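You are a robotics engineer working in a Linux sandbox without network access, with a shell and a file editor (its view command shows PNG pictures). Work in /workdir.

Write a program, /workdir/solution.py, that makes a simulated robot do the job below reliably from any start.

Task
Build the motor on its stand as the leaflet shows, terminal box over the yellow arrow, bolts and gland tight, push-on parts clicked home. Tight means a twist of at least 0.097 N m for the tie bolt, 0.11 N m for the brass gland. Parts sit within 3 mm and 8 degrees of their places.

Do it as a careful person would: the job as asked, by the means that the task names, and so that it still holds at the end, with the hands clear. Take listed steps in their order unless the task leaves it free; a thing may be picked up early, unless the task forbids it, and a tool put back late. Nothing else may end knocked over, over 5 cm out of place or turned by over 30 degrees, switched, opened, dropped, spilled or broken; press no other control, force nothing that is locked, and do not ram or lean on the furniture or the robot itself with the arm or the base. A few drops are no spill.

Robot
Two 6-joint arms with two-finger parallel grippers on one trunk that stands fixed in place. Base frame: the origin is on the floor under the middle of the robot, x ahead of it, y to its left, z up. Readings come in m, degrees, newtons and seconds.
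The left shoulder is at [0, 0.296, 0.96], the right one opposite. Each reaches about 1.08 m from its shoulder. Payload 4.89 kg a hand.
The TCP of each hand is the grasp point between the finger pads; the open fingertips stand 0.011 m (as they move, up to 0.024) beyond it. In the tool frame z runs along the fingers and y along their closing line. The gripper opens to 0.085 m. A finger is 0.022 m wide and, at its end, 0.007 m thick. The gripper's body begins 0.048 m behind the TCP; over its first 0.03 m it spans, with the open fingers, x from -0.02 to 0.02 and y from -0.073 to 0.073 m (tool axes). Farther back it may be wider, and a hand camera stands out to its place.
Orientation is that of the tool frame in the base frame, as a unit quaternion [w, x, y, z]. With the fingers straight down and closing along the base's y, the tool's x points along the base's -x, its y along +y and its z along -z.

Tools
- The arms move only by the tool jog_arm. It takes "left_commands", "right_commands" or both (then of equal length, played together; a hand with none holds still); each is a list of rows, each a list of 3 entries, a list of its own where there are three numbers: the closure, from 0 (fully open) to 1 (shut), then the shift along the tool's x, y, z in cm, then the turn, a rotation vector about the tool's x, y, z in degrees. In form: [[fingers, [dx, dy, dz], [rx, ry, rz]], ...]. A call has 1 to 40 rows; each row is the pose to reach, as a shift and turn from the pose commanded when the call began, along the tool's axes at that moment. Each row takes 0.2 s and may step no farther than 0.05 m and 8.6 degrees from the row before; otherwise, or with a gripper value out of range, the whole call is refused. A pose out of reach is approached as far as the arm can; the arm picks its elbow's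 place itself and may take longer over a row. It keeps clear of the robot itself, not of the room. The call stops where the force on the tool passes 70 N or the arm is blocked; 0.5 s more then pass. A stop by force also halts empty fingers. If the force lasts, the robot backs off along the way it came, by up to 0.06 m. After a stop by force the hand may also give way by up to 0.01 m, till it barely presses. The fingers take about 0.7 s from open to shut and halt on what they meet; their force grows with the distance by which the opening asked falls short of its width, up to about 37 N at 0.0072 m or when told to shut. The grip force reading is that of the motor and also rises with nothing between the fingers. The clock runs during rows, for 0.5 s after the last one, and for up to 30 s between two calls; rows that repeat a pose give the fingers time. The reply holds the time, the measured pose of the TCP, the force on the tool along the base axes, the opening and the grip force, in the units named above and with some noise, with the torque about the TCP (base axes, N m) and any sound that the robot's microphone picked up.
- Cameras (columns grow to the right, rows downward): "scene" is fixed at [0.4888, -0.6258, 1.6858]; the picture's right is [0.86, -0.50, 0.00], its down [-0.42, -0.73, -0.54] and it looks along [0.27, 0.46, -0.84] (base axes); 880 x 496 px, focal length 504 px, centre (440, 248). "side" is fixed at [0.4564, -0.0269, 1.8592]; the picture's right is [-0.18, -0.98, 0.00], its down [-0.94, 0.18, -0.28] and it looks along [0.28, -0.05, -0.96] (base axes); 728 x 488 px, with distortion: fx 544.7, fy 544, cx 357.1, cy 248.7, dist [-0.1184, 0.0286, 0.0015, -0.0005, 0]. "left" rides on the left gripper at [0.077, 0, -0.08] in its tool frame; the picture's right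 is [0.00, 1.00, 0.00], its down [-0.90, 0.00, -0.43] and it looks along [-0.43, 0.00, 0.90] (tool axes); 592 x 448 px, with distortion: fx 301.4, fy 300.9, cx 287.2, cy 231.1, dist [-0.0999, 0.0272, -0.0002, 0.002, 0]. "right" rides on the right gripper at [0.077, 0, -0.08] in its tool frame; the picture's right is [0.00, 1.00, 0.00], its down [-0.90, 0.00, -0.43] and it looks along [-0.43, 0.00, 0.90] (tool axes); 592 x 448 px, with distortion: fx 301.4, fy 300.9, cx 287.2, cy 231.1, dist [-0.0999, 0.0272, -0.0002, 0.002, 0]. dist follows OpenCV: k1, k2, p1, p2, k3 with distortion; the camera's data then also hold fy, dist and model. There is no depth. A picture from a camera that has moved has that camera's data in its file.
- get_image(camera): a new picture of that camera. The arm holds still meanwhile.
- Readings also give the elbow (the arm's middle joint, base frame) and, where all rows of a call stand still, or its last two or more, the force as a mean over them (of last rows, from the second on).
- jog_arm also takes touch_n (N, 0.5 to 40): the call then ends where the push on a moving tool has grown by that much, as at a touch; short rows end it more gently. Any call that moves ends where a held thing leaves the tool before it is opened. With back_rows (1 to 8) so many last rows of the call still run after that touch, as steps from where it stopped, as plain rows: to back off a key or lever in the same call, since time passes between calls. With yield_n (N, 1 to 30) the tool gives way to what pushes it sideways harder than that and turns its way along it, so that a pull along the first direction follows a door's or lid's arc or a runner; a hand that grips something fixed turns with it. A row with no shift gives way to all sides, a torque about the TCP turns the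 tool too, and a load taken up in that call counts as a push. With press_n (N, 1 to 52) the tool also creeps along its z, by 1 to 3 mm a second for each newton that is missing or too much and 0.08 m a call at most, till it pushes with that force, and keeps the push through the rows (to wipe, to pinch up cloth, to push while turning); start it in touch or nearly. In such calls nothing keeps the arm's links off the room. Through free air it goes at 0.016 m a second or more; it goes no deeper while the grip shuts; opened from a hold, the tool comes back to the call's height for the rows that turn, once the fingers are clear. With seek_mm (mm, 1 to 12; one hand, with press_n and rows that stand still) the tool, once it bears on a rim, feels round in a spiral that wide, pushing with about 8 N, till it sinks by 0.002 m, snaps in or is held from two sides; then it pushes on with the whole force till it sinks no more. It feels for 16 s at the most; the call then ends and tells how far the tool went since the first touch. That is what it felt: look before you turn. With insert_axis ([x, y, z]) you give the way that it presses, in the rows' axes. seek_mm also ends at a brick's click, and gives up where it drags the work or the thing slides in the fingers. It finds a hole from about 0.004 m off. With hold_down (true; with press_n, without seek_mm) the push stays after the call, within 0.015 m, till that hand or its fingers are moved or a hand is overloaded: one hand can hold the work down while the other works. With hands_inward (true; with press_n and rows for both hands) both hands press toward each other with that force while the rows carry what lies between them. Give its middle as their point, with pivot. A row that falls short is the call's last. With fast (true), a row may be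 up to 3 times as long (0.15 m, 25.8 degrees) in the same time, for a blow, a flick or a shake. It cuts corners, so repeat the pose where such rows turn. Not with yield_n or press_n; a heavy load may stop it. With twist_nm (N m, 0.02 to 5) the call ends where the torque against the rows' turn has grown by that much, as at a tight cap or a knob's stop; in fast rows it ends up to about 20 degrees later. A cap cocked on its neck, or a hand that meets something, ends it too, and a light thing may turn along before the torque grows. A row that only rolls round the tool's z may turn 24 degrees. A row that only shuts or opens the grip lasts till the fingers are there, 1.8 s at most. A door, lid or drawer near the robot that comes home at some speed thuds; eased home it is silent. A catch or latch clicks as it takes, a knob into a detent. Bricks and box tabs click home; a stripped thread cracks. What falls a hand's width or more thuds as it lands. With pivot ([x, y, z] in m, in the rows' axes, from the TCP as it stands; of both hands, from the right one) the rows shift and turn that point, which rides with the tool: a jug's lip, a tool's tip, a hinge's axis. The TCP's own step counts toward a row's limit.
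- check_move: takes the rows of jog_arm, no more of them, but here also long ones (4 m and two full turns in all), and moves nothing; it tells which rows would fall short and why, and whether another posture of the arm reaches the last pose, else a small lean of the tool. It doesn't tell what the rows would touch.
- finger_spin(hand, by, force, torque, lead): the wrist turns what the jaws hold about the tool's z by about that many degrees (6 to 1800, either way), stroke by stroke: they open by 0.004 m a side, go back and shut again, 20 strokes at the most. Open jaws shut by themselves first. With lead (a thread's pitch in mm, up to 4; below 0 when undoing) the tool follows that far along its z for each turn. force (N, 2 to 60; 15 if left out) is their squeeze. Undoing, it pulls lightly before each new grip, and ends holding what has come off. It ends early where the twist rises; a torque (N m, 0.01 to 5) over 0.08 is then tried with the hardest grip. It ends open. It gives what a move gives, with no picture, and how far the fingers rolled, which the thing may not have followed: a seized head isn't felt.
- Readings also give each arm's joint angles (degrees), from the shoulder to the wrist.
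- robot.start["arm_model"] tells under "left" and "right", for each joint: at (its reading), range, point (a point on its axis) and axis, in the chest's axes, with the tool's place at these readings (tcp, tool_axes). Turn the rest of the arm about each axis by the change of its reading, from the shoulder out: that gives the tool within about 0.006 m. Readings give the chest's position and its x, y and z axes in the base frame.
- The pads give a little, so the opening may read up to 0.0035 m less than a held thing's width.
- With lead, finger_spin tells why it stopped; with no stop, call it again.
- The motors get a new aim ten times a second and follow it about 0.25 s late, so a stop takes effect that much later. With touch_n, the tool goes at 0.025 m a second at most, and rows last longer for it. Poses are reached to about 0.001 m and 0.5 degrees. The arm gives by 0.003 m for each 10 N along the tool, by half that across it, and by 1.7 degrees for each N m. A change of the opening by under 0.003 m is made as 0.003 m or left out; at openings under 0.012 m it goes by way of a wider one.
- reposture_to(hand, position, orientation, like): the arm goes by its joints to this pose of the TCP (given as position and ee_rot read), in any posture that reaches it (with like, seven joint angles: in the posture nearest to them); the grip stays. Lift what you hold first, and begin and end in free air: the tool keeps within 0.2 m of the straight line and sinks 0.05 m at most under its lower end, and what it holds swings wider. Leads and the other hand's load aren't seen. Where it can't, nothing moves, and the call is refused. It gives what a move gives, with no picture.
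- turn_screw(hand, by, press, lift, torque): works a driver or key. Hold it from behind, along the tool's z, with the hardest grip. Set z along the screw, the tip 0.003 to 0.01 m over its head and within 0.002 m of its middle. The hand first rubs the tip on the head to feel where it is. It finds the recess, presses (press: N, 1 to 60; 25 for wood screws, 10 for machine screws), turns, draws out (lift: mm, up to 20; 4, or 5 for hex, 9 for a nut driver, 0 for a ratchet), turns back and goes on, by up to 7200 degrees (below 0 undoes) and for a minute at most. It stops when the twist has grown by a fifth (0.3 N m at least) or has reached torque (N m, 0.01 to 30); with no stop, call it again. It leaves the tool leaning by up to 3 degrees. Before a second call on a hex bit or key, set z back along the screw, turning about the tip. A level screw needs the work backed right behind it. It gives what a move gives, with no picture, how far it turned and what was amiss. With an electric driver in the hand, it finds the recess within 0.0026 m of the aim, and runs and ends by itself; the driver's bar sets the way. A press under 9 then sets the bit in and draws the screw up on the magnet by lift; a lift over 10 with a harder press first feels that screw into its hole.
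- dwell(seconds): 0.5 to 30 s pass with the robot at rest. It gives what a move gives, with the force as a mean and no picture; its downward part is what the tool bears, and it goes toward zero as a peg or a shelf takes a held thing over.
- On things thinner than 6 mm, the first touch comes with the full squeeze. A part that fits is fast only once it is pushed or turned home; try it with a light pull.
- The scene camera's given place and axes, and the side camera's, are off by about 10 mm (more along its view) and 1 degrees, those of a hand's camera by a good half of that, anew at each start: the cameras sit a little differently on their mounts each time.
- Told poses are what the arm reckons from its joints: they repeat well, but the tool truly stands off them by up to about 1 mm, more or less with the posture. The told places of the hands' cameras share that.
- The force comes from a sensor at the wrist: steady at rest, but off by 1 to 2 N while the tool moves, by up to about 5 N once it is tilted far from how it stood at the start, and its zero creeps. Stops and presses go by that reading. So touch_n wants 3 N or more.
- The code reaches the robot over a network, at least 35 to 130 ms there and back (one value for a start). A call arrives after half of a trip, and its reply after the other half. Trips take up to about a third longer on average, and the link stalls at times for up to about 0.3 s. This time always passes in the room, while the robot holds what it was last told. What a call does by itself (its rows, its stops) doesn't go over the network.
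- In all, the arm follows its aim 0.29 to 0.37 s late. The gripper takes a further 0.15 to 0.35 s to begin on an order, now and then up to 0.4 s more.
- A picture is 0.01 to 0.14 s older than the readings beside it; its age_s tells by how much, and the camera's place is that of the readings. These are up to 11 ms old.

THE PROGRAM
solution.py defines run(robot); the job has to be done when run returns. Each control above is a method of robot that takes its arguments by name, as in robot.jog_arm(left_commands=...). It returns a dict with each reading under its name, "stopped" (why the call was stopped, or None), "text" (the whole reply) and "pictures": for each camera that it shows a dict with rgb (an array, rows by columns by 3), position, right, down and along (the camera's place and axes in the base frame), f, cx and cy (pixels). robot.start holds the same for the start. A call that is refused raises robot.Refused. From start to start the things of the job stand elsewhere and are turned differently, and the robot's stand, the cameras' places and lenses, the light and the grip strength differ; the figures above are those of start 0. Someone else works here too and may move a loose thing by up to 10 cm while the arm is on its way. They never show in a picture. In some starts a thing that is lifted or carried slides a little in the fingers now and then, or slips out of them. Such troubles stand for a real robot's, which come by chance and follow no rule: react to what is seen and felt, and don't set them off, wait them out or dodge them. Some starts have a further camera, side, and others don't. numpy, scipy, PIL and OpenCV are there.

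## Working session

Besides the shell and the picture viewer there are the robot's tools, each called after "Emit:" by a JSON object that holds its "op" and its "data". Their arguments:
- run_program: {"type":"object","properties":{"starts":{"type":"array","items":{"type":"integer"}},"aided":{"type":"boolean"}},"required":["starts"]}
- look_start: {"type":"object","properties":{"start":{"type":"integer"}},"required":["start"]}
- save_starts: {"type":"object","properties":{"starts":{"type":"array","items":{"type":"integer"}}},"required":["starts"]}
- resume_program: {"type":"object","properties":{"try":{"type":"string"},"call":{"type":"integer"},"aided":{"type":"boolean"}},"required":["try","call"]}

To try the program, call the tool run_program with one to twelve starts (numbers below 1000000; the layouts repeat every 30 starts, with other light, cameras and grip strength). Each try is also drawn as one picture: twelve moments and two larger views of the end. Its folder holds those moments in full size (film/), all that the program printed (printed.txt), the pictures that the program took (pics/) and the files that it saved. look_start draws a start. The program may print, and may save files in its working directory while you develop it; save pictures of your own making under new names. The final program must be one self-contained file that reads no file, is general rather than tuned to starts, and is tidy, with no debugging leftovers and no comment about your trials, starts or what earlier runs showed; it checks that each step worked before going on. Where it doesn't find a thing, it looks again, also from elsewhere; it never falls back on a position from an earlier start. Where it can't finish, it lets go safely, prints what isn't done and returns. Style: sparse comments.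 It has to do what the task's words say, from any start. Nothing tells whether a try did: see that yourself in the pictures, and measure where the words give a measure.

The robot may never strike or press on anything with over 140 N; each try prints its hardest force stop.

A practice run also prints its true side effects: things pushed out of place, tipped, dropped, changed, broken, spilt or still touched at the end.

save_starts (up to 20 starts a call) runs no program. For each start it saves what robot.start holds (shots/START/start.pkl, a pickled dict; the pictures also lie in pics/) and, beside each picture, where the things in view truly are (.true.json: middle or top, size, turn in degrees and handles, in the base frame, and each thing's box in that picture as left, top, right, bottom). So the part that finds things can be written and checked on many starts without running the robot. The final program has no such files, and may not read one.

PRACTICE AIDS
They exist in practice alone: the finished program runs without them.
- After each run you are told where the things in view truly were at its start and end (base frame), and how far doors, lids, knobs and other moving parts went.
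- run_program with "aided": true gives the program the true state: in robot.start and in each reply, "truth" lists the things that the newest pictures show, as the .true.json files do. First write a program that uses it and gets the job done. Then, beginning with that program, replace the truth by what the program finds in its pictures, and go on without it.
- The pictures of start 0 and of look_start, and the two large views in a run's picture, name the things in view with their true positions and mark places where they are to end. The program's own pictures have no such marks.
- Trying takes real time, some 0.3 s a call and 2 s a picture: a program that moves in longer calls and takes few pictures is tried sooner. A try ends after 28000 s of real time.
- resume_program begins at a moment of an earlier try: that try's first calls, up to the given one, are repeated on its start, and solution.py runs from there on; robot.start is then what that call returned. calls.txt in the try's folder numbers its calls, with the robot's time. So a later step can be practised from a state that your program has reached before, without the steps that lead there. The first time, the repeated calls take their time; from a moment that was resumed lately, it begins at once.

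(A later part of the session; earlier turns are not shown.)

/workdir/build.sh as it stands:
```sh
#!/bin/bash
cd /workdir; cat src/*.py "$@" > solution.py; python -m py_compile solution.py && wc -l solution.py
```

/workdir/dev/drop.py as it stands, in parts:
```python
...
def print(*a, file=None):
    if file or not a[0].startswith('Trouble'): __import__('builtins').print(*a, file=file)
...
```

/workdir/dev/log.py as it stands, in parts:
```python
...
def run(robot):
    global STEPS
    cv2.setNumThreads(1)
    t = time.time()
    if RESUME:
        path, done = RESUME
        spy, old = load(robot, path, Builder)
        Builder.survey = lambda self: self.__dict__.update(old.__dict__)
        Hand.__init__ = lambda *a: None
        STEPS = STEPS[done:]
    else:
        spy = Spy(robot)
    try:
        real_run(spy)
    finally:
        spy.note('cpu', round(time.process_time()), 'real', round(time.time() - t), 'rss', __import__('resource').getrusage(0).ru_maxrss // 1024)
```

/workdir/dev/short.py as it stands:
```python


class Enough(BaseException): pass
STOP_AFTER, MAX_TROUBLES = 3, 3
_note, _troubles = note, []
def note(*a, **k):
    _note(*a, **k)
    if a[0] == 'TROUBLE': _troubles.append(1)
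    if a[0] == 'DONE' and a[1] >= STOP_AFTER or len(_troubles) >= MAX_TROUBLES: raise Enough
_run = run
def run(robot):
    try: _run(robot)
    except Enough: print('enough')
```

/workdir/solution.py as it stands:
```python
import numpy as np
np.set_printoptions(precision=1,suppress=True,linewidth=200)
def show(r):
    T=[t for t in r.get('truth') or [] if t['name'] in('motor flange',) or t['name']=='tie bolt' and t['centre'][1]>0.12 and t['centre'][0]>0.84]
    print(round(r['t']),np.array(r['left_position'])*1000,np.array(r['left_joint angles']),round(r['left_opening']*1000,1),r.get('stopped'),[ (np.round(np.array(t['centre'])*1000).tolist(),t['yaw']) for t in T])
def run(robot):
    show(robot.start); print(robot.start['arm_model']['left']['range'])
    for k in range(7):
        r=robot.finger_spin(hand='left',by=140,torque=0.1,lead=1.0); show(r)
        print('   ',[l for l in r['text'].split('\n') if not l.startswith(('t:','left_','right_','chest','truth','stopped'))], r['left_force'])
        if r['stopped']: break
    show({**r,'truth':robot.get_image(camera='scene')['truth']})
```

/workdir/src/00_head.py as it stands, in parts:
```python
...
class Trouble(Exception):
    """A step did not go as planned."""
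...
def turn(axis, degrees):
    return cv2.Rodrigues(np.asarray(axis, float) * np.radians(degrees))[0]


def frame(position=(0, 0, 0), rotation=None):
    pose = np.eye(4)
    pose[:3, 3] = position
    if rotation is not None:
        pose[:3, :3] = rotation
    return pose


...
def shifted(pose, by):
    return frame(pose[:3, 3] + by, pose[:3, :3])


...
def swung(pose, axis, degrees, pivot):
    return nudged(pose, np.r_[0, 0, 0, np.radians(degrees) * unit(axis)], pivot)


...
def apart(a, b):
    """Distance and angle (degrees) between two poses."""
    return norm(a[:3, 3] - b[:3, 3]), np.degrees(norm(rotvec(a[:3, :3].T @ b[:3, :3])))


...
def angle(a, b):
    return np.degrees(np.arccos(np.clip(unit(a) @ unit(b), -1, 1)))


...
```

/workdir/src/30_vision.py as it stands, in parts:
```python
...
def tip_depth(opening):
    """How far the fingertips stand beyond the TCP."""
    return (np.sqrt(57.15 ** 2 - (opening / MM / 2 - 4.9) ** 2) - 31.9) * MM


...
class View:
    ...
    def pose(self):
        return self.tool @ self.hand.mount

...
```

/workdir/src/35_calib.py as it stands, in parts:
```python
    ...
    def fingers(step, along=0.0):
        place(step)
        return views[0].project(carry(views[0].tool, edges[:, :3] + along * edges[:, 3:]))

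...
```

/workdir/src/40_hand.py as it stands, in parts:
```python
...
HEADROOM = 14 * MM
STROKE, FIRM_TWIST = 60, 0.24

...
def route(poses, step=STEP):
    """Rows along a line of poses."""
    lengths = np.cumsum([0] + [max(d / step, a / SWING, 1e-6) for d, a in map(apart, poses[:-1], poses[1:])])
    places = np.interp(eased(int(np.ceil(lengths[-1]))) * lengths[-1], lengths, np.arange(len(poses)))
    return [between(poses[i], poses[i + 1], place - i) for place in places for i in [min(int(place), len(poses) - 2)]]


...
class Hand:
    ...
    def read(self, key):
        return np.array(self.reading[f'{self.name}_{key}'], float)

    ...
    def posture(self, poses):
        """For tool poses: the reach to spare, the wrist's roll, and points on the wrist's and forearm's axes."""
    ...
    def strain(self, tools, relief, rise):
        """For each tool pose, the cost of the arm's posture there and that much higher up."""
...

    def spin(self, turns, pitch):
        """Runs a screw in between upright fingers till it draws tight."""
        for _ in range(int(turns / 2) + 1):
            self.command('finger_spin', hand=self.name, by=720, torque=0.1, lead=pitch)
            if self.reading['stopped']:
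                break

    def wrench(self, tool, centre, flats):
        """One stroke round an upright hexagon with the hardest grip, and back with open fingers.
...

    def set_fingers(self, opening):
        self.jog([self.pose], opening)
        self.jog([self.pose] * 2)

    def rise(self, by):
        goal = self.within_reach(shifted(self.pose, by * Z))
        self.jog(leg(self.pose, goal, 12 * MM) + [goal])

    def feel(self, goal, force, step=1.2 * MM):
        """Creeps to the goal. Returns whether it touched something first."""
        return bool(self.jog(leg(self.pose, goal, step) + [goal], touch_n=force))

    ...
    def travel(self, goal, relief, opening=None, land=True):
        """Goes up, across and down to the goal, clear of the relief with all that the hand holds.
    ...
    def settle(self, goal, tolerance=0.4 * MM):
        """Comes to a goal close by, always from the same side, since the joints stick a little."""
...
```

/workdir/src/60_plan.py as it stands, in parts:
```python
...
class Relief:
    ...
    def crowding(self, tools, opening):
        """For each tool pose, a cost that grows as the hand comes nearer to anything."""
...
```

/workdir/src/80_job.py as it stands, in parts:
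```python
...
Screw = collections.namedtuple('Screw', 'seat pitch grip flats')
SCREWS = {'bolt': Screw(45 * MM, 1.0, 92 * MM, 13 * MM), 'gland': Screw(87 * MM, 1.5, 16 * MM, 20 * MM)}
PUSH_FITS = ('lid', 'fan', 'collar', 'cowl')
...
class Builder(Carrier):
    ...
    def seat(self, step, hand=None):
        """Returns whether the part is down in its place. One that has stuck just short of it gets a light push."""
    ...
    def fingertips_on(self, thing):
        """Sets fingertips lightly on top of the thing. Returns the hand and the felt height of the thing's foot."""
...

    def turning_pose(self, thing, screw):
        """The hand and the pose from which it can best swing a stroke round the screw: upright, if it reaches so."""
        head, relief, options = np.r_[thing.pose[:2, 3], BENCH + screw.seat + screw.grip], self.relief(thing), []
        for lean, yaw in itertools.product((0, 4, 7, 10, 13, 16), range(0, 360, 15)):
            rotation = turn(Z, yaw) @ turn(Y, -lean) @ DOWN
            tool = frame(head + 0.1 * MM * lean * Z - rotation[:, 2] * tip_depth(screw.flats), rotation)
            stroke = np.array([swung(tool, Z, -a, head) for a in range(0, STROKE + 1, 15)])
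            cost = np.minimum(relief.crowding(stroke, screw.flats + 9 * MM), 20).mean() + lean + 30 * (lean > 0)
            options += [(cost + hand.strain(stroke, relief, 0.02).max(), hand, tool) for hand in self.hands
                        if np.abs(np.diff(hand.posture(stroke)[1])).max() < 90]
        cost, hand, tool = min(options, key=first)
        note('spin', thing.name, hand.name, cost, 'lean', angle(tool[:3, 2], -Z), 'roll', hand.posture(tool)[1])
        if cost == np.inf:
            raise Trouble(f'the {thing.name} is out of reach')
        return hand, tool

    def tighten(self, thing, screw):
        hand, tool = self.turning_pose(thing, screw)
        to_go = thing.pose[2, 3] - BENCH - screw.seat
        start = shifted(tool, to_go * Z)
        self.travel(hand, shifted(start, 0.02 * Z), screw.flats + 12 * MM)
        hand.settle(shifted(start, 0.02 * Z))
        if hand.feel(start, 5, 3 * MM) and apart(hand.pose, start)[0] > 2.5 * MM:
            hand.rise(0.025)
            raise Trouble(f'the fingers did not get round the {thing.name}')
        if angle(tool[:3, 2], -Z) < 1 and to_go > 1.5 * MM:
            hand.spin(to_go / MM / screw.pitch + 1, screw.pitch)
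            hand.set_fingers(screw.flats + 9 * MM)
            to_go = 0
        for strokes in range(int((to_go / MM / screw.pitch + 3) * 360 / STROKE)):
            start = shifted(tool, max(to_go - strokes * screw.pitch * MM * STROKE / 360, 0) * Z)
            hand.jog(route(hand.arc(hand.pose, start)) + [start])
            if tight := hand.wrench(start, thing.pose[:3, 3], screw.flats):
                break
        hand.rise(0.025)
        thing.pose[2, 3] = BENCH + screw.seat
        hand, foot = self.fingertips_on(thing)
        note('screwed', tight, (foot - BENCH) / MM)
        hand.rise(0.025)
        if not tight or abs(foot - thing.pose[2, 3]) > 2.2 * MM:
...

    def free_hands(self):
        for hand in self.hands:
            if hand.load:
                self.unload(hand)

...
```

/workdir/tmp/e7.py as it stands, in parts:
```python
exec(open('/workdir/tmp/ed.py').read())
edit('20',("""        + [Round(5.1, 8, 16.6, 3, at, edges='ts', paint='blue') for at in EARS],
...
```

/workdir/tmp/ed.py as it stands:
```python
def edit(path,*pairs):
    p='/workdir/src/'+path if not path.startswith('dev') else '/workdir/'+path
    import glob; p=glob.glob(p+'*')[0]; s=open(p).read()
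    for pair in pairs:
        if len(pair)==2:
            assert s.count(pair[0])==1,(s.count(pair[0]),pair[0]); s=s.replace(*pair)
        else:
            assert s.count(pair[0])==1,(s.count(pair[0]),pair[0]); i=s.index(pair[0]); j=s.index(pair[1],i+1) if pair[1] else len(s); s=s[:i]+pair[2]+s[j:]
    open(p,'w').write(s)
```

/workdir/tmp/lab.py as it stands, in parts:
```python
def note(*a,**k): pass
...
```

Emit:
{"op": "resume_program", "data": {"try": "039_start1056", "call": 466, "aided": true}}

```text
start 1056: the program ran to its end; ended at 1532 s after 7 calls; force stops 0; side effects: none; picture: runs/041_start1056/film.png
truly, at the start (base frame, m): motor flange middle [0.758, 0.344, 0.735], turned -66.0 degrees; stator frame middle [0.944, 0.305, 0.765], turned 169.0 degrees; rear shield middle [0.753, 0.527, 0.738], turned -42.0 degrees; small rotor middle [0.754, 0.005, 0.747], turned 93.0 degrees; sealed bearing middle [0.673, -0.068, 0.752], turned -88.0 degrees; sealed bearing middle [0.675, -0.128, 0.752], turned -88.0 degrees; preload washer middle [0.676, -0.188, 0.749], turned -88.0 degrees; shaft seal middle [0.678, -0.243, 0.751], turned -88.0 degrees; motor capacitor middle [0.937, -0.299, 0.74], turned 87.0 degrees; terminal block middle [0.783, 0.224, 0.742], turned 69.0 degrees; tie bolt middle [0.86, -0.142, 0.784], turned -88.0 degrees; tie bolt middle [0.862, -0.19, 0.784], turned -88.0 degrees; tie bolt middle [0.863, -0.238, 0.784], turned -88.0 degrees; tie bolt middle [0.865, -0.286, 0.784], turned -88.0 degrees; brass gland middle [0.932, -0.33, 0.735], turned 76.0 degrees; terminal box lid middle [0.701, 0.162, 0.736], turned 41.0 degrees
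truly, at the end (base frame, m): motor flange middle [0.82, 0.1, 0.77], turned -90.0 degrees; stator frame middle [0.798, 0.119, 0.808], turned -90.0 degrees; rear shield middle [0.82, 0.1, 0.856], turned -90.0 degrees; small rotor middle [0.82, 0.1, 0.825], turned -118.0 degrees; shaft seal middle [0.678, -0.243, 0.751], turned -88.0 degrees; motor capacitor middle [0.937, -0.299, 0.74], turned 87.0 degrees; terminal block middle [0.783, 0.224, 0.742], turned 69.0 degrees; tie bolt middle [0.856, 0.065, 0.819], turned -138.0 degrees; tie bolt middle [0.785, 0.135, 0.819], turned 175.0 degrees; tie bolt middle [0.855, 0.135, 0.819], turned -109.0 degrees; tie bolt middle [0.865, -0.286, 0.784], turned -88.0 degrees; brass gland middle [0.932, -0.33, 0.735], turned 76.0 degrees; terminal box lid middle [0.701, 0.162, 0.736], turned 41.0 degrees; small motor fan middle [0.716, -0.317, 0.748], turned 178.0 degrees; fan collar middle [0.805, -0.149, 0.751], turned -88.0 degrees; fan cowl middle [0.941, 0.518, 0.769], turned -77.0 degrees
1408 [855.8 135.5 887.8] [  10.7   55.9    0.    44.1   99.2   90.6 -109.9] 22.4 None [([820.0, 100.0, 770.0], -90.0), ([855.0, 136.0, 821.0], -87.0)]
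[[-170.0, 170.0], [-95.0, 112.0], [0.0, 0.0], [2.0, 164.0], [-66.0, 273.0], [-170.0, 170.0], [-175.0, 175.0]]
1424 [856.  135.6 887.1] [  10.7   55.8    0.    44.4   99.6   90.7 -129.7] 22.4 None [([820.0, 100.0, 770.0], -90.0), ([855.0, 136.0, 821.0], 134.0)]
    ['fingers rolled: 140.0', 'strokes: 2'] [-0.3, -0.4, -0.2]
1441 [855.5 135.1 887. ] [  10.7   55.6    0.    44.8   99.9   90.6 -149.6] 22.4 None [([820.0, 100.0, 770.0], -90.0), ([855.0, 136.0, 821.0], -5.0)]
    ['fingers rolled: 140.0', 'strokes: 2'] [-0.5, -0.7, -0.6]
1479 [855.4 135.  888.6] [ 10.7  55.6   0.   44.5  99.7  90.5 -90.8] 42.8 None [([820.0, 100.0, 770.0], -90.0), ([855.0, 135.0, 820.0], -162.0)]
    ['fingers rolled: 140.0', 'strokes: 3'] [-0.5, -0.4, -0.5]
1496 [855.4 135.  888.5] [  10.8   55.6    0.    44.6   99.8   90.7 -110.9] 19.6 None [([820.0, 100.0, 770.0], -90.0), ([855.0, 135.0, 820.0], 58.0)]
    ['fingers rolled: 140.0', 'strokes: 2'] [-0.2, -0.3, -0.4]
1511 [855.7 134.9 888. ] [  10.9   55.7    0.    44.4   99.7   91.  -131. ] 19.9 None [([820.0, 100.0, 770.0], -90.0), ([855.0, 135.0, 819.0], -82.0)]
    ['fingers rolled: 140.0', 'strokes: 2'] [-0.4, -0.4, -0.4]
1532 [855.5 134.8 888. ] [ 10.9  55.8   0.   44.2  99.4  91.  -38.5] 19.9 the twist at the wrist rose to the torque asked for [([820.0, 100.0, 770.0], -90.0), ([855.0, 135.0, 819.0], -109.0)]
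    ['fingers rolled: 19.0', 'strokes: 2'] [-0.3, -0.7, -0.3]
1532 [855.5 134.8 888. ] [ 10.9  55.8   0.   44.2  99.4  91.  -38.5] 19.9 the twist at the wrist rose to the torque asked for [([820.0, 100.0, 770.0], -90.0), ([855.0, 135.0, 819.0], -109.0)]
```

```bash
cd /workdir && cat > tmp/e8.py <<'EOF'
exec(open('/workdir/tmp/ed.py').read())
edit('40',("STROKE, FIRM_TWIST = 60, 0.24","FIRM_TWIST = 0.24"),
("    def spin(self, turns, pitch):","    def set_fingers(self, opening):",
'''    def wrench(self, tool, centre, screw, stroke, step):
        """One stroke round an upright screw with the hardest grip, step by step (degrees), and back with open fingers.
        Returns whether it stuck fast: the twist is high, or the corners force the fingers apart."""
        self.jog(route(self.arc(self.pose, tool)) + [tool] * 3)
        idle, idle_twist = self.read('force'), self.read('wrist_torque')[2]
        poses, least, stuck = [tool], np.inf, False
        angles = np.r_[np.linspace(0, step, step // 8 + 2)[1:], step, step]
        self.set_fingers(0)
        if abs(self.opening - screw.flats) > 4 * MM:
            self.set_fingers(screw.flats + 9 * MM)
            raise Trouble('the fingers did not close on the hexagon')
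        while len(poses) <= stroke / step and not stuck:
            give = np.clip(self.read('force') - idle, -6, 6) * (0.1, 0.1, 0) * MM
            least, centre = min(least, self.opening), centre + give
            rows = [swung(shifted(poses[-1], give - a / 360 * screw.pitch * Z), Z, -a, centre) for a in angles]
            self.jog(rows, origin=poses[-1])
            poses.append(rows[-1])
            forced_apart = least < screw.flats + 0.9 * MM and self.opening > least + 0.7 * MM
            stuck = forced_apart or self.read('wrist_torque')[2] - idle_twist > FIRM_TWIST
            note('twist', step, f"{self.read('wrist_torque')[2] - idle_twist:.3f}", self.read('force') - idle, self.opening / MM, stuck)
        self.set_fingers(screw.flats + 9 * MM)
        self.jog(route(poses[::-1]))
        return stuck

'''))
edit('80',("Screw(45 * MM, 1.0, 92 * MM, 13 * MM), 'gland': Screw(87 * MM, 1.5, 16 * MM, 20 * MM)}",
           "Screw(45 * MM, 1 * MM, 92 * MM, 13 * MM), 'gland': Screw(87 * MM, 1.5 * MM, 16 * MM, 20 * MM)}"),
("    def turning_pose(self, thing, screw):","    def free_hands(self):",
'''    def turning_pose(self, thing, screw):
        """The best hand, starting pose and stroke (degrees) to turn the screw with: upright, if it reaches so."""
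        head, relief, options = np.r_[thing.pose[:2, 3], BENCH + screw.seat + screw.grip], self.relief(thing), []
        for lean, yaw, stroke in itertools.product((0, 4, 7, 10, 13, 16), range(0, 360, 15), (120, 60)):
            rotation = turn(Z, yaw) @ turn(Y, -lean) @ DOWN
            tool = frame(head + 0.1 * MM * lean * Z - rotation[:, 2] * tip_depth(screw.flats), rotation)
            poses = np.array([swung(tool, Z, -a, head) for a in range(0, stroke + 1, 15)])
            cost = np.minimum(relief.crowding(poses, screw.flats + 9 * MM), 20).mean() + lean + 30 * (lean > 0)
            options += [(cost + hand.strain(poses, relief, 0.02).max() - stroke / 30, hand, tool, stroke)
                        for hand in self.hands if np.abs(np.diff(hand.posture(poses)[1])).max() < 90]
        cost, *how = min(options, key=first)
        note('spin', thing.name, how[0].name, cost, 'lean', angle(how[1][:3, 2], -Z), 'roll', how[0].posture(how[1])[1], 'stroke', how[2])
        if cost == np.inf:
            raise Trouble(f'the {thing.name} is out of reach')
        return how

    def tighten(self, thing, screw):
        """Turns the screw till two strokes in a row stick fast, and feels whether it is down on its seat."""
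        hand, tool, stroke = self.turning_pose(thing, screw)
        to_go, stuck = thing.pose[2, 3] - BENCH - screw.seat, 0
        start = shifted(tool, to_go * Z)
        self.travel(hand, shifted(start, 0.02 * Z), screw.flats + 12 * MM)
        hand.settle(shifted(start, 0.02 * Z))
        if hand.feel(start, 5, 3 * MM) and apart(hand.pose, start)[0] > 2.5 * MM:
            hand.rise(0.025)
            raise Trouble(f'the fingers did not get round the {thing.name}')
        while stuck < 2 and to_go > -4 * MM:
            step = 10 if stuck or to_go < screw.pitch / 2 else 30
            fast = hand.wrench(shifted(tool, max(to_go, 0) * Z), thing.pose[:3, 3], screw, stroke, step)
            stuck, to_go = (stuck + 1) * fast, to_go - screw.pitch * stroke / 360
        hand.rise(0.025)
        thing.pose[2, 3] = BENCH + screw.seat
        hand, foot = self.fingertips_on(thing)
        note('screwed', stuck, to_go / MM, (foot - BENCH) / MM)
        hand.rise(0.025)
        if stuck < 2 or abs(foot - thing.pose[2, 3]) > 2.2 * MM:
            raise Trouble(f'the {thing.name} is not tight')

'''))
EOF
python tmp/e8.py; grep -n "STROKE\|\.spin\|pitch" src/*.py | cut -c1-160; ls runs/039_start1056/state* | tr '\n' ' '; grep -n "DONE" runs/039_start1056/log.txt | tr '\n' ' '
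```

```text
src/40_hand.py:148:            rows = [swung(shifted(poses[-1], give - a / 360 * screw.pitch * Z), Z, -a, centre) for a in angles]
src/70_cell.py:5:# Each hand's viewpoints (x, y, yaw, pitch): a first round, and a second one for what the first has missed.
src/70_cell.py:10:SIDES = [turn(Y, -pitch) @ turn(Z, yaw) @ DOWN for yaw, pitch in ((-120, 10), (0, 0), (120, 10))]
src/70_cell.py:55:            for x, y, yaw, pitch in viewpoints:
src/70_cell.py:56:                goal = frame((x, y * hand.side, 1.03), turn(Y, -pitch) @ turn(Z, yaw * hand.side) @ DOWN)
src/80_job.py:20:# The height of the foot when tight, the pitch, how high the fingertips stand on the screw, and its width across flats.
src/80_job.py:21:Screw = collections.namedtuple('Screw', 'seat pitch grip flats')
src/80_job.py:176:            step = 10 if stuck or to_go < screw.pitch / 2 else 30
src/80_job.py:178:            stuck, to_go = (stuck + 1) * fast, to_go - screw.pitch * stroke / 360
runs/039_start1056/state100.pkl runs/039_start1056/state128.pkl runs/039_start1056/state201.pkl runs/039_start1056/state230.pkl runs/039_start1056/state259.pkl runs/039_start1056/state287.pkl runs/039_start1056/state357.pkl runs/039_start1056/state428.pkl runs/039_start1056/state76.pkl 109:   # DONE 1 147:   # DONE 2 189:   # DONE 3 295:   # DONE 4 338:   # DONE 5 381:   # DONE 6 423:   # DONE 7 518:   # DONE 8 612:   # DONE 9 
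```

```bash
cd /workdir && cat > dev/r.py <<'EOF'

RESUME = ('/workdir/runs/039_start1056/state428.pkl', 9)
STOP_AFTER = 5
EOF
./build.sh dev/log.py dev/short.py dev/r.py
```

```text
2158 solution.py
```

Emit:
{"op": "resume_program", "data": {"try": "039_start1056", "call": 428, "aided": true}}

```text
start 1056: the program crashed; ended at 1232 s after 0 calls; force stops 0; side effects: none; picture: runs/042_start1056/film.png
truly, at the start (base frame, m): motor flange middle [0.758, 0.344, 0.735], turned -66.0 degrees; stator frame middle [0.944, 0.305, 0.765], turned 169.0 degrees; rear shield middle [0.753, 0.527, 0.738], turned -42.0 degrees; small rotor middle [0.754, 0.005, 0.747], turned 93.0 degrees; sealed bearing middle [0.673, -0.068, 0.752], turned -88.0 degrees; sealed bearing middle [0.675, -0.128, 0.752], turned -88.0 degrees; preload washer middle [0.676, -0.188, 0.749], turned -88.0 degrees; shaft seal middle [0.678, -0.243, 0.751], turned -88.0 degrees; motor capacitor middle [0.937, -0.299, 0.74], turned 87.0 degrees; terminal block middle [0.783, 0.224, 0.742], turned 69.0 degrees; tie bolt middle [0.86, -0.142, 0.784], turned -88.0 degrees; tie bolt middle [0.862, -0.19, 0.784], turned -88.0 degrees; tie bolt middle [0.863, -0.238, 0.784], turned -88.0 degrees; tie bolt middle [0.865, -0.286, 0.784], turned -88.0 degrees; brass gland middle [0.932, -0.33, 0.735], turned 76.0 degrees; terminal box lid middle [0.701, 0.162, 0.736], turned 41.0 degrees
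truly, at the end (base frame, m): motor flange middle [0.82, 0.1, 0.77], turned -90.0 degrees; stator frame middle [0.797, 0.119, 0.808], turned -90.0 degrees; rear shield middle [0.82, 0.1, 0.856], turned -90.0 degrees; small rotor middle [0.82, 0.1, 0.825], turned -117.0 degrees; sealed bearing middle [0.82, 0.1, 0.778], turned -74.0 degrees; sealed bearing middle [0.82, 0.1, 0.853], turned -74.0 degrees; preload washer middle [0.819, 0.1, 0.86], turned -59.0 degrees; shaft seal middle [0.678, -0.243, 0.751], turned -88.0 degrees; motor capacitor middle [0.937, -0.299, 0.74], turned 87.0 degrees; terminal block middle [0.783, 0.224, 0.742], turned 69.0 degrees; tie bolt middle [0.856, 0.065, 0.819], turned -138.0 degrees; tie bolt middle [0.784, 0.135, 0.819], turned 175.0 degrees; tie bolt middle [0.863, -0.238, 0.784], turned -88.0 degrees; tie bolt middle [0.865, -0.286, 0.784], turned -88.0 degrees; brass gland middle [0.932, -0.33, 0.735], turned 76.0 degrees; terminal box lid middle [0.701, 0.162, 0.736], turned 41.0 degrees
Traceback (most recent call last):
  File "solution.py", line 2154, in run
    try: _run(robot)
         ~~~~^^^^^^^
  File "solution.py", line 2140, in run
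    real_run(spy)
    ~~~~~~~~^^^^^
  File "solution.py", line 2026, in run
    builder.persist(builder.survey)
    ~~~~~~~~~~~~~~~^^^^^^^^^^^^^^^^
  File "solution.py", line 2010, in persist
    self.free_hands()
    ~~~~~~~~~~~~~~~^^
  File "solution.py", line 2003, in free_hands
    if hand.load:
       ^^^^^^^^^
AttributeError: 'Hand' object has no attribute 'load'
```

```bash
cd /workdir && python - <<'EOF'
exec(open('/workdir/tmp/ed.py').read())
edit('dev/log.py',("""        Builder.survey = lambda self: self.__dict__.update(old.__dict__)
        Hand.__init__ = lambda *a: None
""","""        def adopt(self, robot):
            global BUILDER; BUILDER = self; self.__dict__.update(old.__dict__)
        Builder.__init__, Builder.survey = adopt, lambda self: None
"""))
EOF
./build.sh dev/log.py dev/short.py dev/r.py
```

```text
2159 solution.py
```

Emit:
{"op": "resume_program", "data": {"try": "039_start1056", "call": 428, "aided": true}}

```text
start 1056: the program ran to its end; ended at 3101 s after 954 calls; force stops 0; side effects: none; picture: runs/043_start1056/film.png
truly, at the start (base frame, m): motor flange middle [0.758, 0.344, 0.735], turned -66.0 degrees; stator frame middle [0.944, 0.305, 0.765], turned 169.0 degrees; rear shield middle [0.753, 0.527, 0.738], turned -42.0 degrees; small rotor middle [0.754, 0.005, 0.747], turned 93.0 degrees; sealed bearing middle [0.673, -0.068, 0.752], turned -88.0 degrees; sealed bearing middle [0.675, -0.128, 0.752], turned -88.0 degrees; preload washer middle [0.676, -0.188, 0.749], turned -88.0 degrees; shaft seal middle [0.678, -0.243, 0.751], turned -88.0 degrees; motor capacitor middle [0.937, -0.299, 0.74], turned 87.0 degrees; terminal block middle [0.783, 0.224, 0.742], turned 69.0 degrees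; tie bolt middle [0.86, -0.142, 0.784], turned -88.0 degrees; tie bolt middle [0.862, -0.19, 0.784], turned -88.0 degrees; tie bolt middle [0.863, -0.238, 0.784], turned -88.0 degrees; tie bolt middle [0.865, -0.286, 0.784], turned -88.0 degrees; brass gland middle [0.932, -0.33, 0.735], turned 76.0 degrees; terminal box lid middle [0.701, 0.162, 0.736], turned 41.0 degrees
truly, at the end (base frame, m): motor flange middle [0.82, 0.1, 0.77], turned -91.0 degrees; stator frame middle [0.798, 0.119, 0.808], turned -91.0 degrees; rear shield middle [0.82, 0.1, 0.856], turned -91.0 degrees; small rotor middle [0.82, 0.1, 0.825], turned -118.0 degrees; shaft seal middle [0.678, -0.243, 0.751], turned -88.0 degrees; motor capacitor middle [0.821, 0.174, 0.804], turned 56.0 degrees; terminal block middle [0.739, 0.101, 0.811], turned 89.0 degrees; tie bolt middle [0.855, 0.064, 0.819], turned -138.0 degrees; tie bolt middle [0.785, 0.136, 0.819], turned 175.0 degrees; tie bolt middle [0.856, 0.135, 0.819], turned -133.0 degrees; tie bolt middle [0.784, 0.065, 0.819], turned -137.0 degrees; brass gland middle [0.739, 0.059, 0.828], turned 150.0 degrees; terminal box lid middle [0.701, 0.162, 0.736], turned 41.0 degrees; small motor fan middle [0.716, -0.317, 0.748], turned 178.0 degrees; fan collar middle [0.805, -0.149, 0.751], turned -88.0 degrees; fan cowl middle [0.941, 0.518, 0.769], turned -77.0 degrees
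enough
```

```bash
cd /workdir; cat > tmp/tw.py <<'EOF'
import sys,re,glob
f=sorted(glob.glob(f'/workdir/runs/*{sys.argv[1]}/log.txt'))[-1]
cur=[];t=0
for l in open(f):
    m=re.match(r'\d+ (\d+)s',l)
    if m: t=int(m[1])
    if '# spin' in l or '# screwed' in l or 'TROUBLE' in l:
        if cur:
            free=cur[:-int(sys.argv[2])]
            print('   n',len(cur),'max twist free',max([c[1] for c in free] or [0]),'max F',max(c[2] for c in cur),'max Fz',max(c[5] for c in cur),'| last:',' '.join(f'{c[0]}:{c[1]:.2f}/{c[3]:.1f}{"*"*c[4]}' for c in cur[-int(sys.argv[2]):])); cur=[]
        print(t,l.strip()[:140])
    m=re.match(r'\s+# twist (\d+) (\S+) \[(.*?)\] (\S+) (\w+)',l)
    if m:
        F=[float(x) for x in m[3].split()]
        cur.append((int(m[1]),float(m[2]),round((F[0]**2+F[1]**2)**.5,1),float(m[4]),m[5]=='True',abs(F[2])))
EOF
python tmp/tw.py 043_start1056 14
```

```text
1287 # spin third bolt left -1.66 lean 0.0 roll -70.56 stroke 60
   n 104 max twist free 0.03 max F 4.4 max Fz 0.7 | last: 10:-0.02/14.8 10:-0.02/14.8 10:0.00/14.8 10:-0.02/14.8 10:0.02/14.8 10:0.04/14.8 10:-0.02/14.3 10:-0.03/13.2 10:0.08/12.9 10:0.16/13.2 10:0.18/13.2 10:0.28/14.0* 10:-0.03/13.2 10:0.30/13.7*
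1912 # screwed 2 -0.93 44.45
1974 # spin fourth bolt right -2.36 lean 0.0 roll -80.16 stroke 120
   n 95 max twist free 0.03 max F 6.5 max Fz 2.4 | last: 10:-0.01/12.9 10:-0.03/12.9 10:0.01/12.9 10:-0.02/12.9 10:-0.02/12.9 10:0.01/12.9 10:-0.02/12.9 10:0.01/12.9 10:0.01/12.9 10:0.02/12.9 10:0.11/13.2 10:0.16/13.2 10:0.26/13.2* 10:0.25/14.0*
2410 # screwed 2 -0.99 43.87
2782 # spin gland right 5.37 lean 0.0 roll -79.17 stroke 60
   n 44 max twist free 0.06 max F 4.3 max Fz 0.9 | last: 30:-0.01/19.9 30:0.00/19.9 30:0.02/19.9 30:0.01/19.9 10:0.02/19.9 10:0.01/19.9 10:0.02/19.9 10:0.01/19.9 10:0.06/19.9 10:0.09/19.9 10:0.16/19.9 10:0.72/20.4* 10:-0.17/20.4 10:0.72/20.4*
3099 # screwed 2 -0.0 86.76
```

```bash
cd /workdir && ls && grep -ci crack runs/043*/log.txt; grep -i crack runs/043*/log.txt | head; wc -l src/*; cat final.sh build.sh
```

```text
__pycache__
build.sh
dev
final.sh
lg.sh
nt.sh
pics
runs
shots
solution.py
src
src_old
src_prev
start0
tmp
tr.sh
0
    98 src/00_head.py
   178 src/10_solids.py
   106 src/20_parts.py
   192 src/30_vision.py
    73 src/35_calib.py
   221 src/40_hand.py
   351 src/50_find.py
   184 src/60_plan.py
   156 src/70_cell.py
   255 src/75_carry.py
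   225 src/80_job.py
  2039 total
#!/bin/bash
cd /workdir; cat src/*.py | grep -v -E '^\s*note\(' > solution.py; python -m py_compile solution.py && wc -l solution.py
#!/bin/bash
cd /workdir; cat src/*.py "$@" > solution.py; python -m py_compile solution.py && wc -l solution.py
```

```bash
cd /workdir && cat src/40_hand*
```

```text
# ---------------------------------------------------------------- one arm

OPENINGS = (0, 0.0087, 0.0173, 0.0304, 0.0344, 0.0424, 0.0644, 0.0851)
CLOSURES = (1, 0.9, 0.8, 0.65, 0.6, 0.5, 0.25, 0)
WIDE = OPENINGS[-1]
DOWN = np.diag([-1.0, 1, -1])
STEP, SWING = 0.04, 7.0
ROLL_LIMIT = 172.5
HEADROOM = 14 * MM
FIRM_TWIST = 0.24


def eased(count):
    """Shares of the way for each row of a move that starts and ends gently."""
    speeds = np.r_[0.3, 0.7, np.ones(max(count - 2, 0)), 0.7, 0.3]
    return np.cumsum(speeds) / speeds.sum()


def route(poses, step=STEP):
    """Rows along a line of poses."""
    lengths = np.cumsum([0] + [max(d / step, a / SWING, 1e-6) for d, a in map(apart, poses[:-1], poses[1:])])
    places = np.interp(eased(int(np.ceil(lengths[-1]))) * lengths[-1], lengths, np.arange(len(poses)))
    return [between(poses[i], poses[i + 1], place - i) for place in places for i in [min(int(place), len(poses) - 2)]]


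def leg(a, b, step=STEP, least=0.0):
    return route([a, b], step) if apart(a, b)[0] >= least else []


class Hand:
    def __init__(self, robot, name):
        self.robot, self.name, self.reading = robot, name, robot.start
        self.side = 1 if name == 'left' else -1
        self.closure, self.mount, self.colours = 0.0, MOUNT, None
        self.load, self.grip, self.width, self.clicked = None, None, 0.0, False
        model = robot.start['arm_model'][name]
        points, across = np.array(model['point']), unit(model['axis'][1])
        tcp, along = np.array(model['tcp']), unit(model['tool_axes'][2])
        self.length = (tcp - points[5]) @ along
        wrist = tcp - self.length * along
        self.upper, self.fore, self.link = (norm(np.cross(a - b, across)) for a, b in (
            (points[3], points[1]), (points[4], points[3]), (wrist, points[4])))
        self.offset = (wrist - points[0]) @ across
        self.shoulder = points[0] @ np.array(robot.start['chest axes']) + robot.start['chest position']

    def read(self, key):
        return np.array(self.reading[f'{self.name}_{key}'], float)

    @property
    def pose(self):
        return frame(self.read('position'), Rotation.from_quat(np.roll(self.read('ee_rot'), -1)).as_matrix())

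    @property
    def opening(self):
        return min(max(float(self.read('opening')), 0.0), WIDE)

    def posture(self, poses):
        """For tool poses: the reach to spare, the wrist's roll, and points on the wrist's and forearm's axes."""
        along, wrist = poses[..., :3, 2], poses[..., :3, 3] - self.length * poses[..., :3, 2]
        way = wrist - self.shoulder
        bearing = np.arctan2(way[..., 1], way[..., 0]) - np.arcsin(np.clip(self.offset / norm(way[..., :2]), -1, 1))
        across = np.stack([-np.sin(bearing), np.cos(bearing), 0 * bearing], -1)
        out = unit(np.cross(along, across))
        joint = wrist - self.link * out
        end = joint - self.offset * across
        span = norm(end - self.shoulder)
        roll = np.degrees(np.arctan2((poses[..., :3, 1] * out).sum(-1), -(poses[..., :3, 0] * out).sum(-1)))
        back = unit(self.shoulder - end)
        cosine = (self.fore ** 2 + span ** 2 - self.upper ** 2) / (2 * self.fore * span)
        bend = np.arccos(np.clip(cosine, -1, 1))[..., None]
        forearm = np.cos(bend) * back + np.sin(bend) * np.cross(across, back)
        limbs = np.stack([wrist, joint, (joint + end) / 2, end, end + 0.1 * forearm, end + 0.2 * forearm], -2)
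        return self.upper + self.fore - span, roll, limbs

    def strain(self, tools, relief, rise):
        """For each tool pose, the cost of the arm's posture there and that much higher up."""
        raised = tools.copy()
        raised[:, 2, 3] += rise
        slack, roll, limbs = self.posture(tools)
        slack = np.minimum(slack, self.posture(raised)[0])
        fine = (slack > 6 * MM) & (np.abs(roll) < ROLL_LIMIT) & (relief.depth(limbs, True) < -0.065)
        return np.where(fine, 3 * np.exp(-np.abs(slack) / (15 * MM)) + (roll / 150) ** 2 + (roll / 160) ** 36, np.inf)

    @property
    def foot(self):
        return (self.pose @ self.grip)[2, 3]

    def command(self, control, **arguments):
        try:
            self.reading = getattr(self.robot, control)(**arguments)
        except self.robot.Refused as refusal:
            raise Trouble(f'the {self.name} arm refused: {refusal}') from refusal
        self.listen(self.reading)
        if self.load and ('left the tool' in (self.reading['stopped'] or '') or self.opening < self.width / 2):
            thing = self.give_up_load()
            thing.lost = True
            raise Trouble(f'the {thing.name} slipped out of the fingers')

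    def listen(self, reply):
        self.clicked |= any(word in reply['text'].partition('heard:')[2] for word in ('snap', 'click'))

    def give_up_load(self):
        thing, self.load = self.load, None
        thing.pose = self.pose @ self.grip
        return thing

    def jog(self, poses, opening=None, origin=None, **options):
        """Runs through the poses, a row each, from the tool's pose or from origin. Returns why it stopped, if so."""
        if opening is not None:
            self.closure = float(np.interp(opening, OPENINGS, CLOSURES))
        poses = list(poses)
        while poses:
            back, rows = inverse(self.pose if origin is None else origin), []
            while poses and len(rows) < 40:
                step = back @ poses[0]
                spin = np.degrees(rotvec(step[:3, :3]))
                if rows and norm(spin) > 120:
                    break
                rows.append([self.closure, (100 * step[:3, 3]).tolist(), spin.tolist()])
                poses.pop(0)
            self.command('jog_arm', **{f'{self.name}_commands': rows}, **options)
            if self.reading['stopped']:
                return self.reading['stopped']
        return None

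    def press(self, force, rows=6, by=0 * Z, **options):
        """Pushes straight down with that force while the tool stands for so many rows, or shifts by so much."""
        start = self.pose
        poses = leg(start, shifted(start, by), 3 * MM) if by.any() else [start] * rows
        self.jog(poses, press_n=force, insert_axis=(-start[2, :3]).tolist(), **options)

    def wrench(self, tool, centre, screw, stroke, step):
        """One stroke round an upright screw with the hardest grip, step by step (degrees), and back with open fingers.
        Returns whether it stuck fast: the twist is high, or the corners force the fingers apart."""
        self.jog(route(self.arc(self.pose, tool)) + [tool] * 3)
        idle, idle_twist = self.read('force'), self.read('wrist_torque')[2]
        poses, least, stuck = [tool], np.inf, False
        angles = np.r_[np.linspace(0, step, step // 8 + 2)[1:], step, step]
        self.set_fingers(0)
        if abs(self.opening - screw.flats) > 4 * MM:
            self.set_fingers(screw.flats + 9 * MM)
            raise Trouble('the fingers did not close on the hexagon')
        while len(poses) <= stroke / step and not stuck:
            give = np.clip(self.read('force') - idle, -6, 6) * (0.1, 0.1, 0) * MM
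            least, centre = min(least, self.opening), centre + give
            rows = [swung(shifted(poses[-1], give - a / 360 * screw.pitch * Z), Z, -a, centre) for a in angles]
            self.jog(rows, origin=poses[-1])
            poses.append(rows[-1])
            forced_apart = least < screw.flats + 0.9 * MM and self.opening > least + 0.7 * MM
            stuck = forced_apart or self.read('wrist_torque')[2] - idle_twist > FIRM_TWIST
            note('twist', step, f"{self.read('wrist_torque')[2] - idle_twist:.3f}", self.read('force') - idle, self.opening / MM, stuck)
        self.set_fingers(screw.flats + 9 * MM)
        self.jog(route(poses[::-1]))
        return stuck

    def set_fingers(self, opening):
        self.jog([self.pose], opening)
        self.jog([self.pose] * 2)

    def rise(self, by):
        goal = self.within_reach(shifted(self.pose, by * Z))
        self.jog(leg(self.pose, goal, 12 * MM) + [goal])

    def feel(self, goal, force, step=1.2 * MM):
        """Creeps to the goal. Returns whether it touched something first."""
        return bool(self.jog(leg(self.pose, goal, step) + [goal], touch_n=force))

    def look(self):
        reply = self.robot.get_image(camera=self.name)
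        self.listen(reply)
        return View(reply['pictures'][self.name], self)

    def within_reach(self, pose):
        """The pose, drawn toward the shoulder as far as need be."""
        for _ in range(4):
            lack = max(5 * MM - self.posture(pose)[0], 0)
            pose = shifted(pose, 1.1 * lack * unit((self.shoulder - pose[:3, 3]) * (1, 1, 0)))
        return pose

    def arc(self, a, b):
        """Poses from a to b that turn about the vertical the way the wrist can."""
        shortest = wrapped(heading(b[:3, 1]) - heading(a[:3, 1]))
        for swing in (shortest, shortest - np.copysign(360, shortest)):
            level, shares = frame(b[:3, 3], turn(Z, -swing) @ b[:3, :3]), np.linspace(0, 1, 61)
            poses = np.array([between(a, level, share) for share in shares])
            for pose, share in zip(poses, shares):
                pose[:3, :3] = turn(Z, share * swing) @ pose[:3, :3]
            if np.abs(np.diff(self.posture(poses)[1])).max() < 90:
                break
        return poses

    def travel(self, goal, relief, opening=None, land=True):
        """Goes up, across and down to the goal, clear of the relief with all that the hand holds.
        Without land, it stays as high over the goal as it must to keep clear."""
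        widths = (self.opening, opening or self.opening)
        points = np.vstack([part[::3] for width in widths for part in hand_points(round(width / MM))])
        if self.load:
            points = np.vstack([points, carry(self.grip, self.load.shape.points)])
        start = self.pose
        way = self.arc(start, goal)
        for _ in range(2):
            need = np.array([pose[2, 3] + max(relief.depth(carry(pose, points)) + HEADROOM, 0) for pose in way])
            way[:, 2, 3] = np.minimum(np.maximum.accumulate(need), np.maximum.accumulate(need[::-1])[::-1])
            way[:, 2, 3] = (way[:, 2, 3] - 4 * MM * np.abs(np.subtract.outer(*[np.arange(len(way))] * 2))).max(1)
            way = np.array([self.within_reach(pose) for pose in way])
        goal = goal if land else way[-1]
        up, down = leg(start, way[0], least=2 * MM), leg(way[-1], goal, least=2 * MM)
        if self.jog(up) or self.jog(route(way) + down + [goal], opening):
            raise Trouble(f'the {self.name} arm was stopped on its way: {self.reading["stopped"]}')

    def settle(self, goal, tolerance=0.4 * MM):
        """Comes to a goal close by, always from the same side, since the joints stick a little."""
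        away = 4 * MM * Z + 2 * MM * unit(np.cross(Z, goal[:3, 3] - self.shoulder))
        approach = [shifted(goal, share * away) for share in (1, 0.6, 0.2, 0, 0)]
        for _ in range(4):
            self.jog(leg(self.pose, approach[0], 10 * MM) + approach)
            distance, degrees = apart(self.pose, goal)
            if distance + degrees * MM < 1.5 * tolerance:
                break
```

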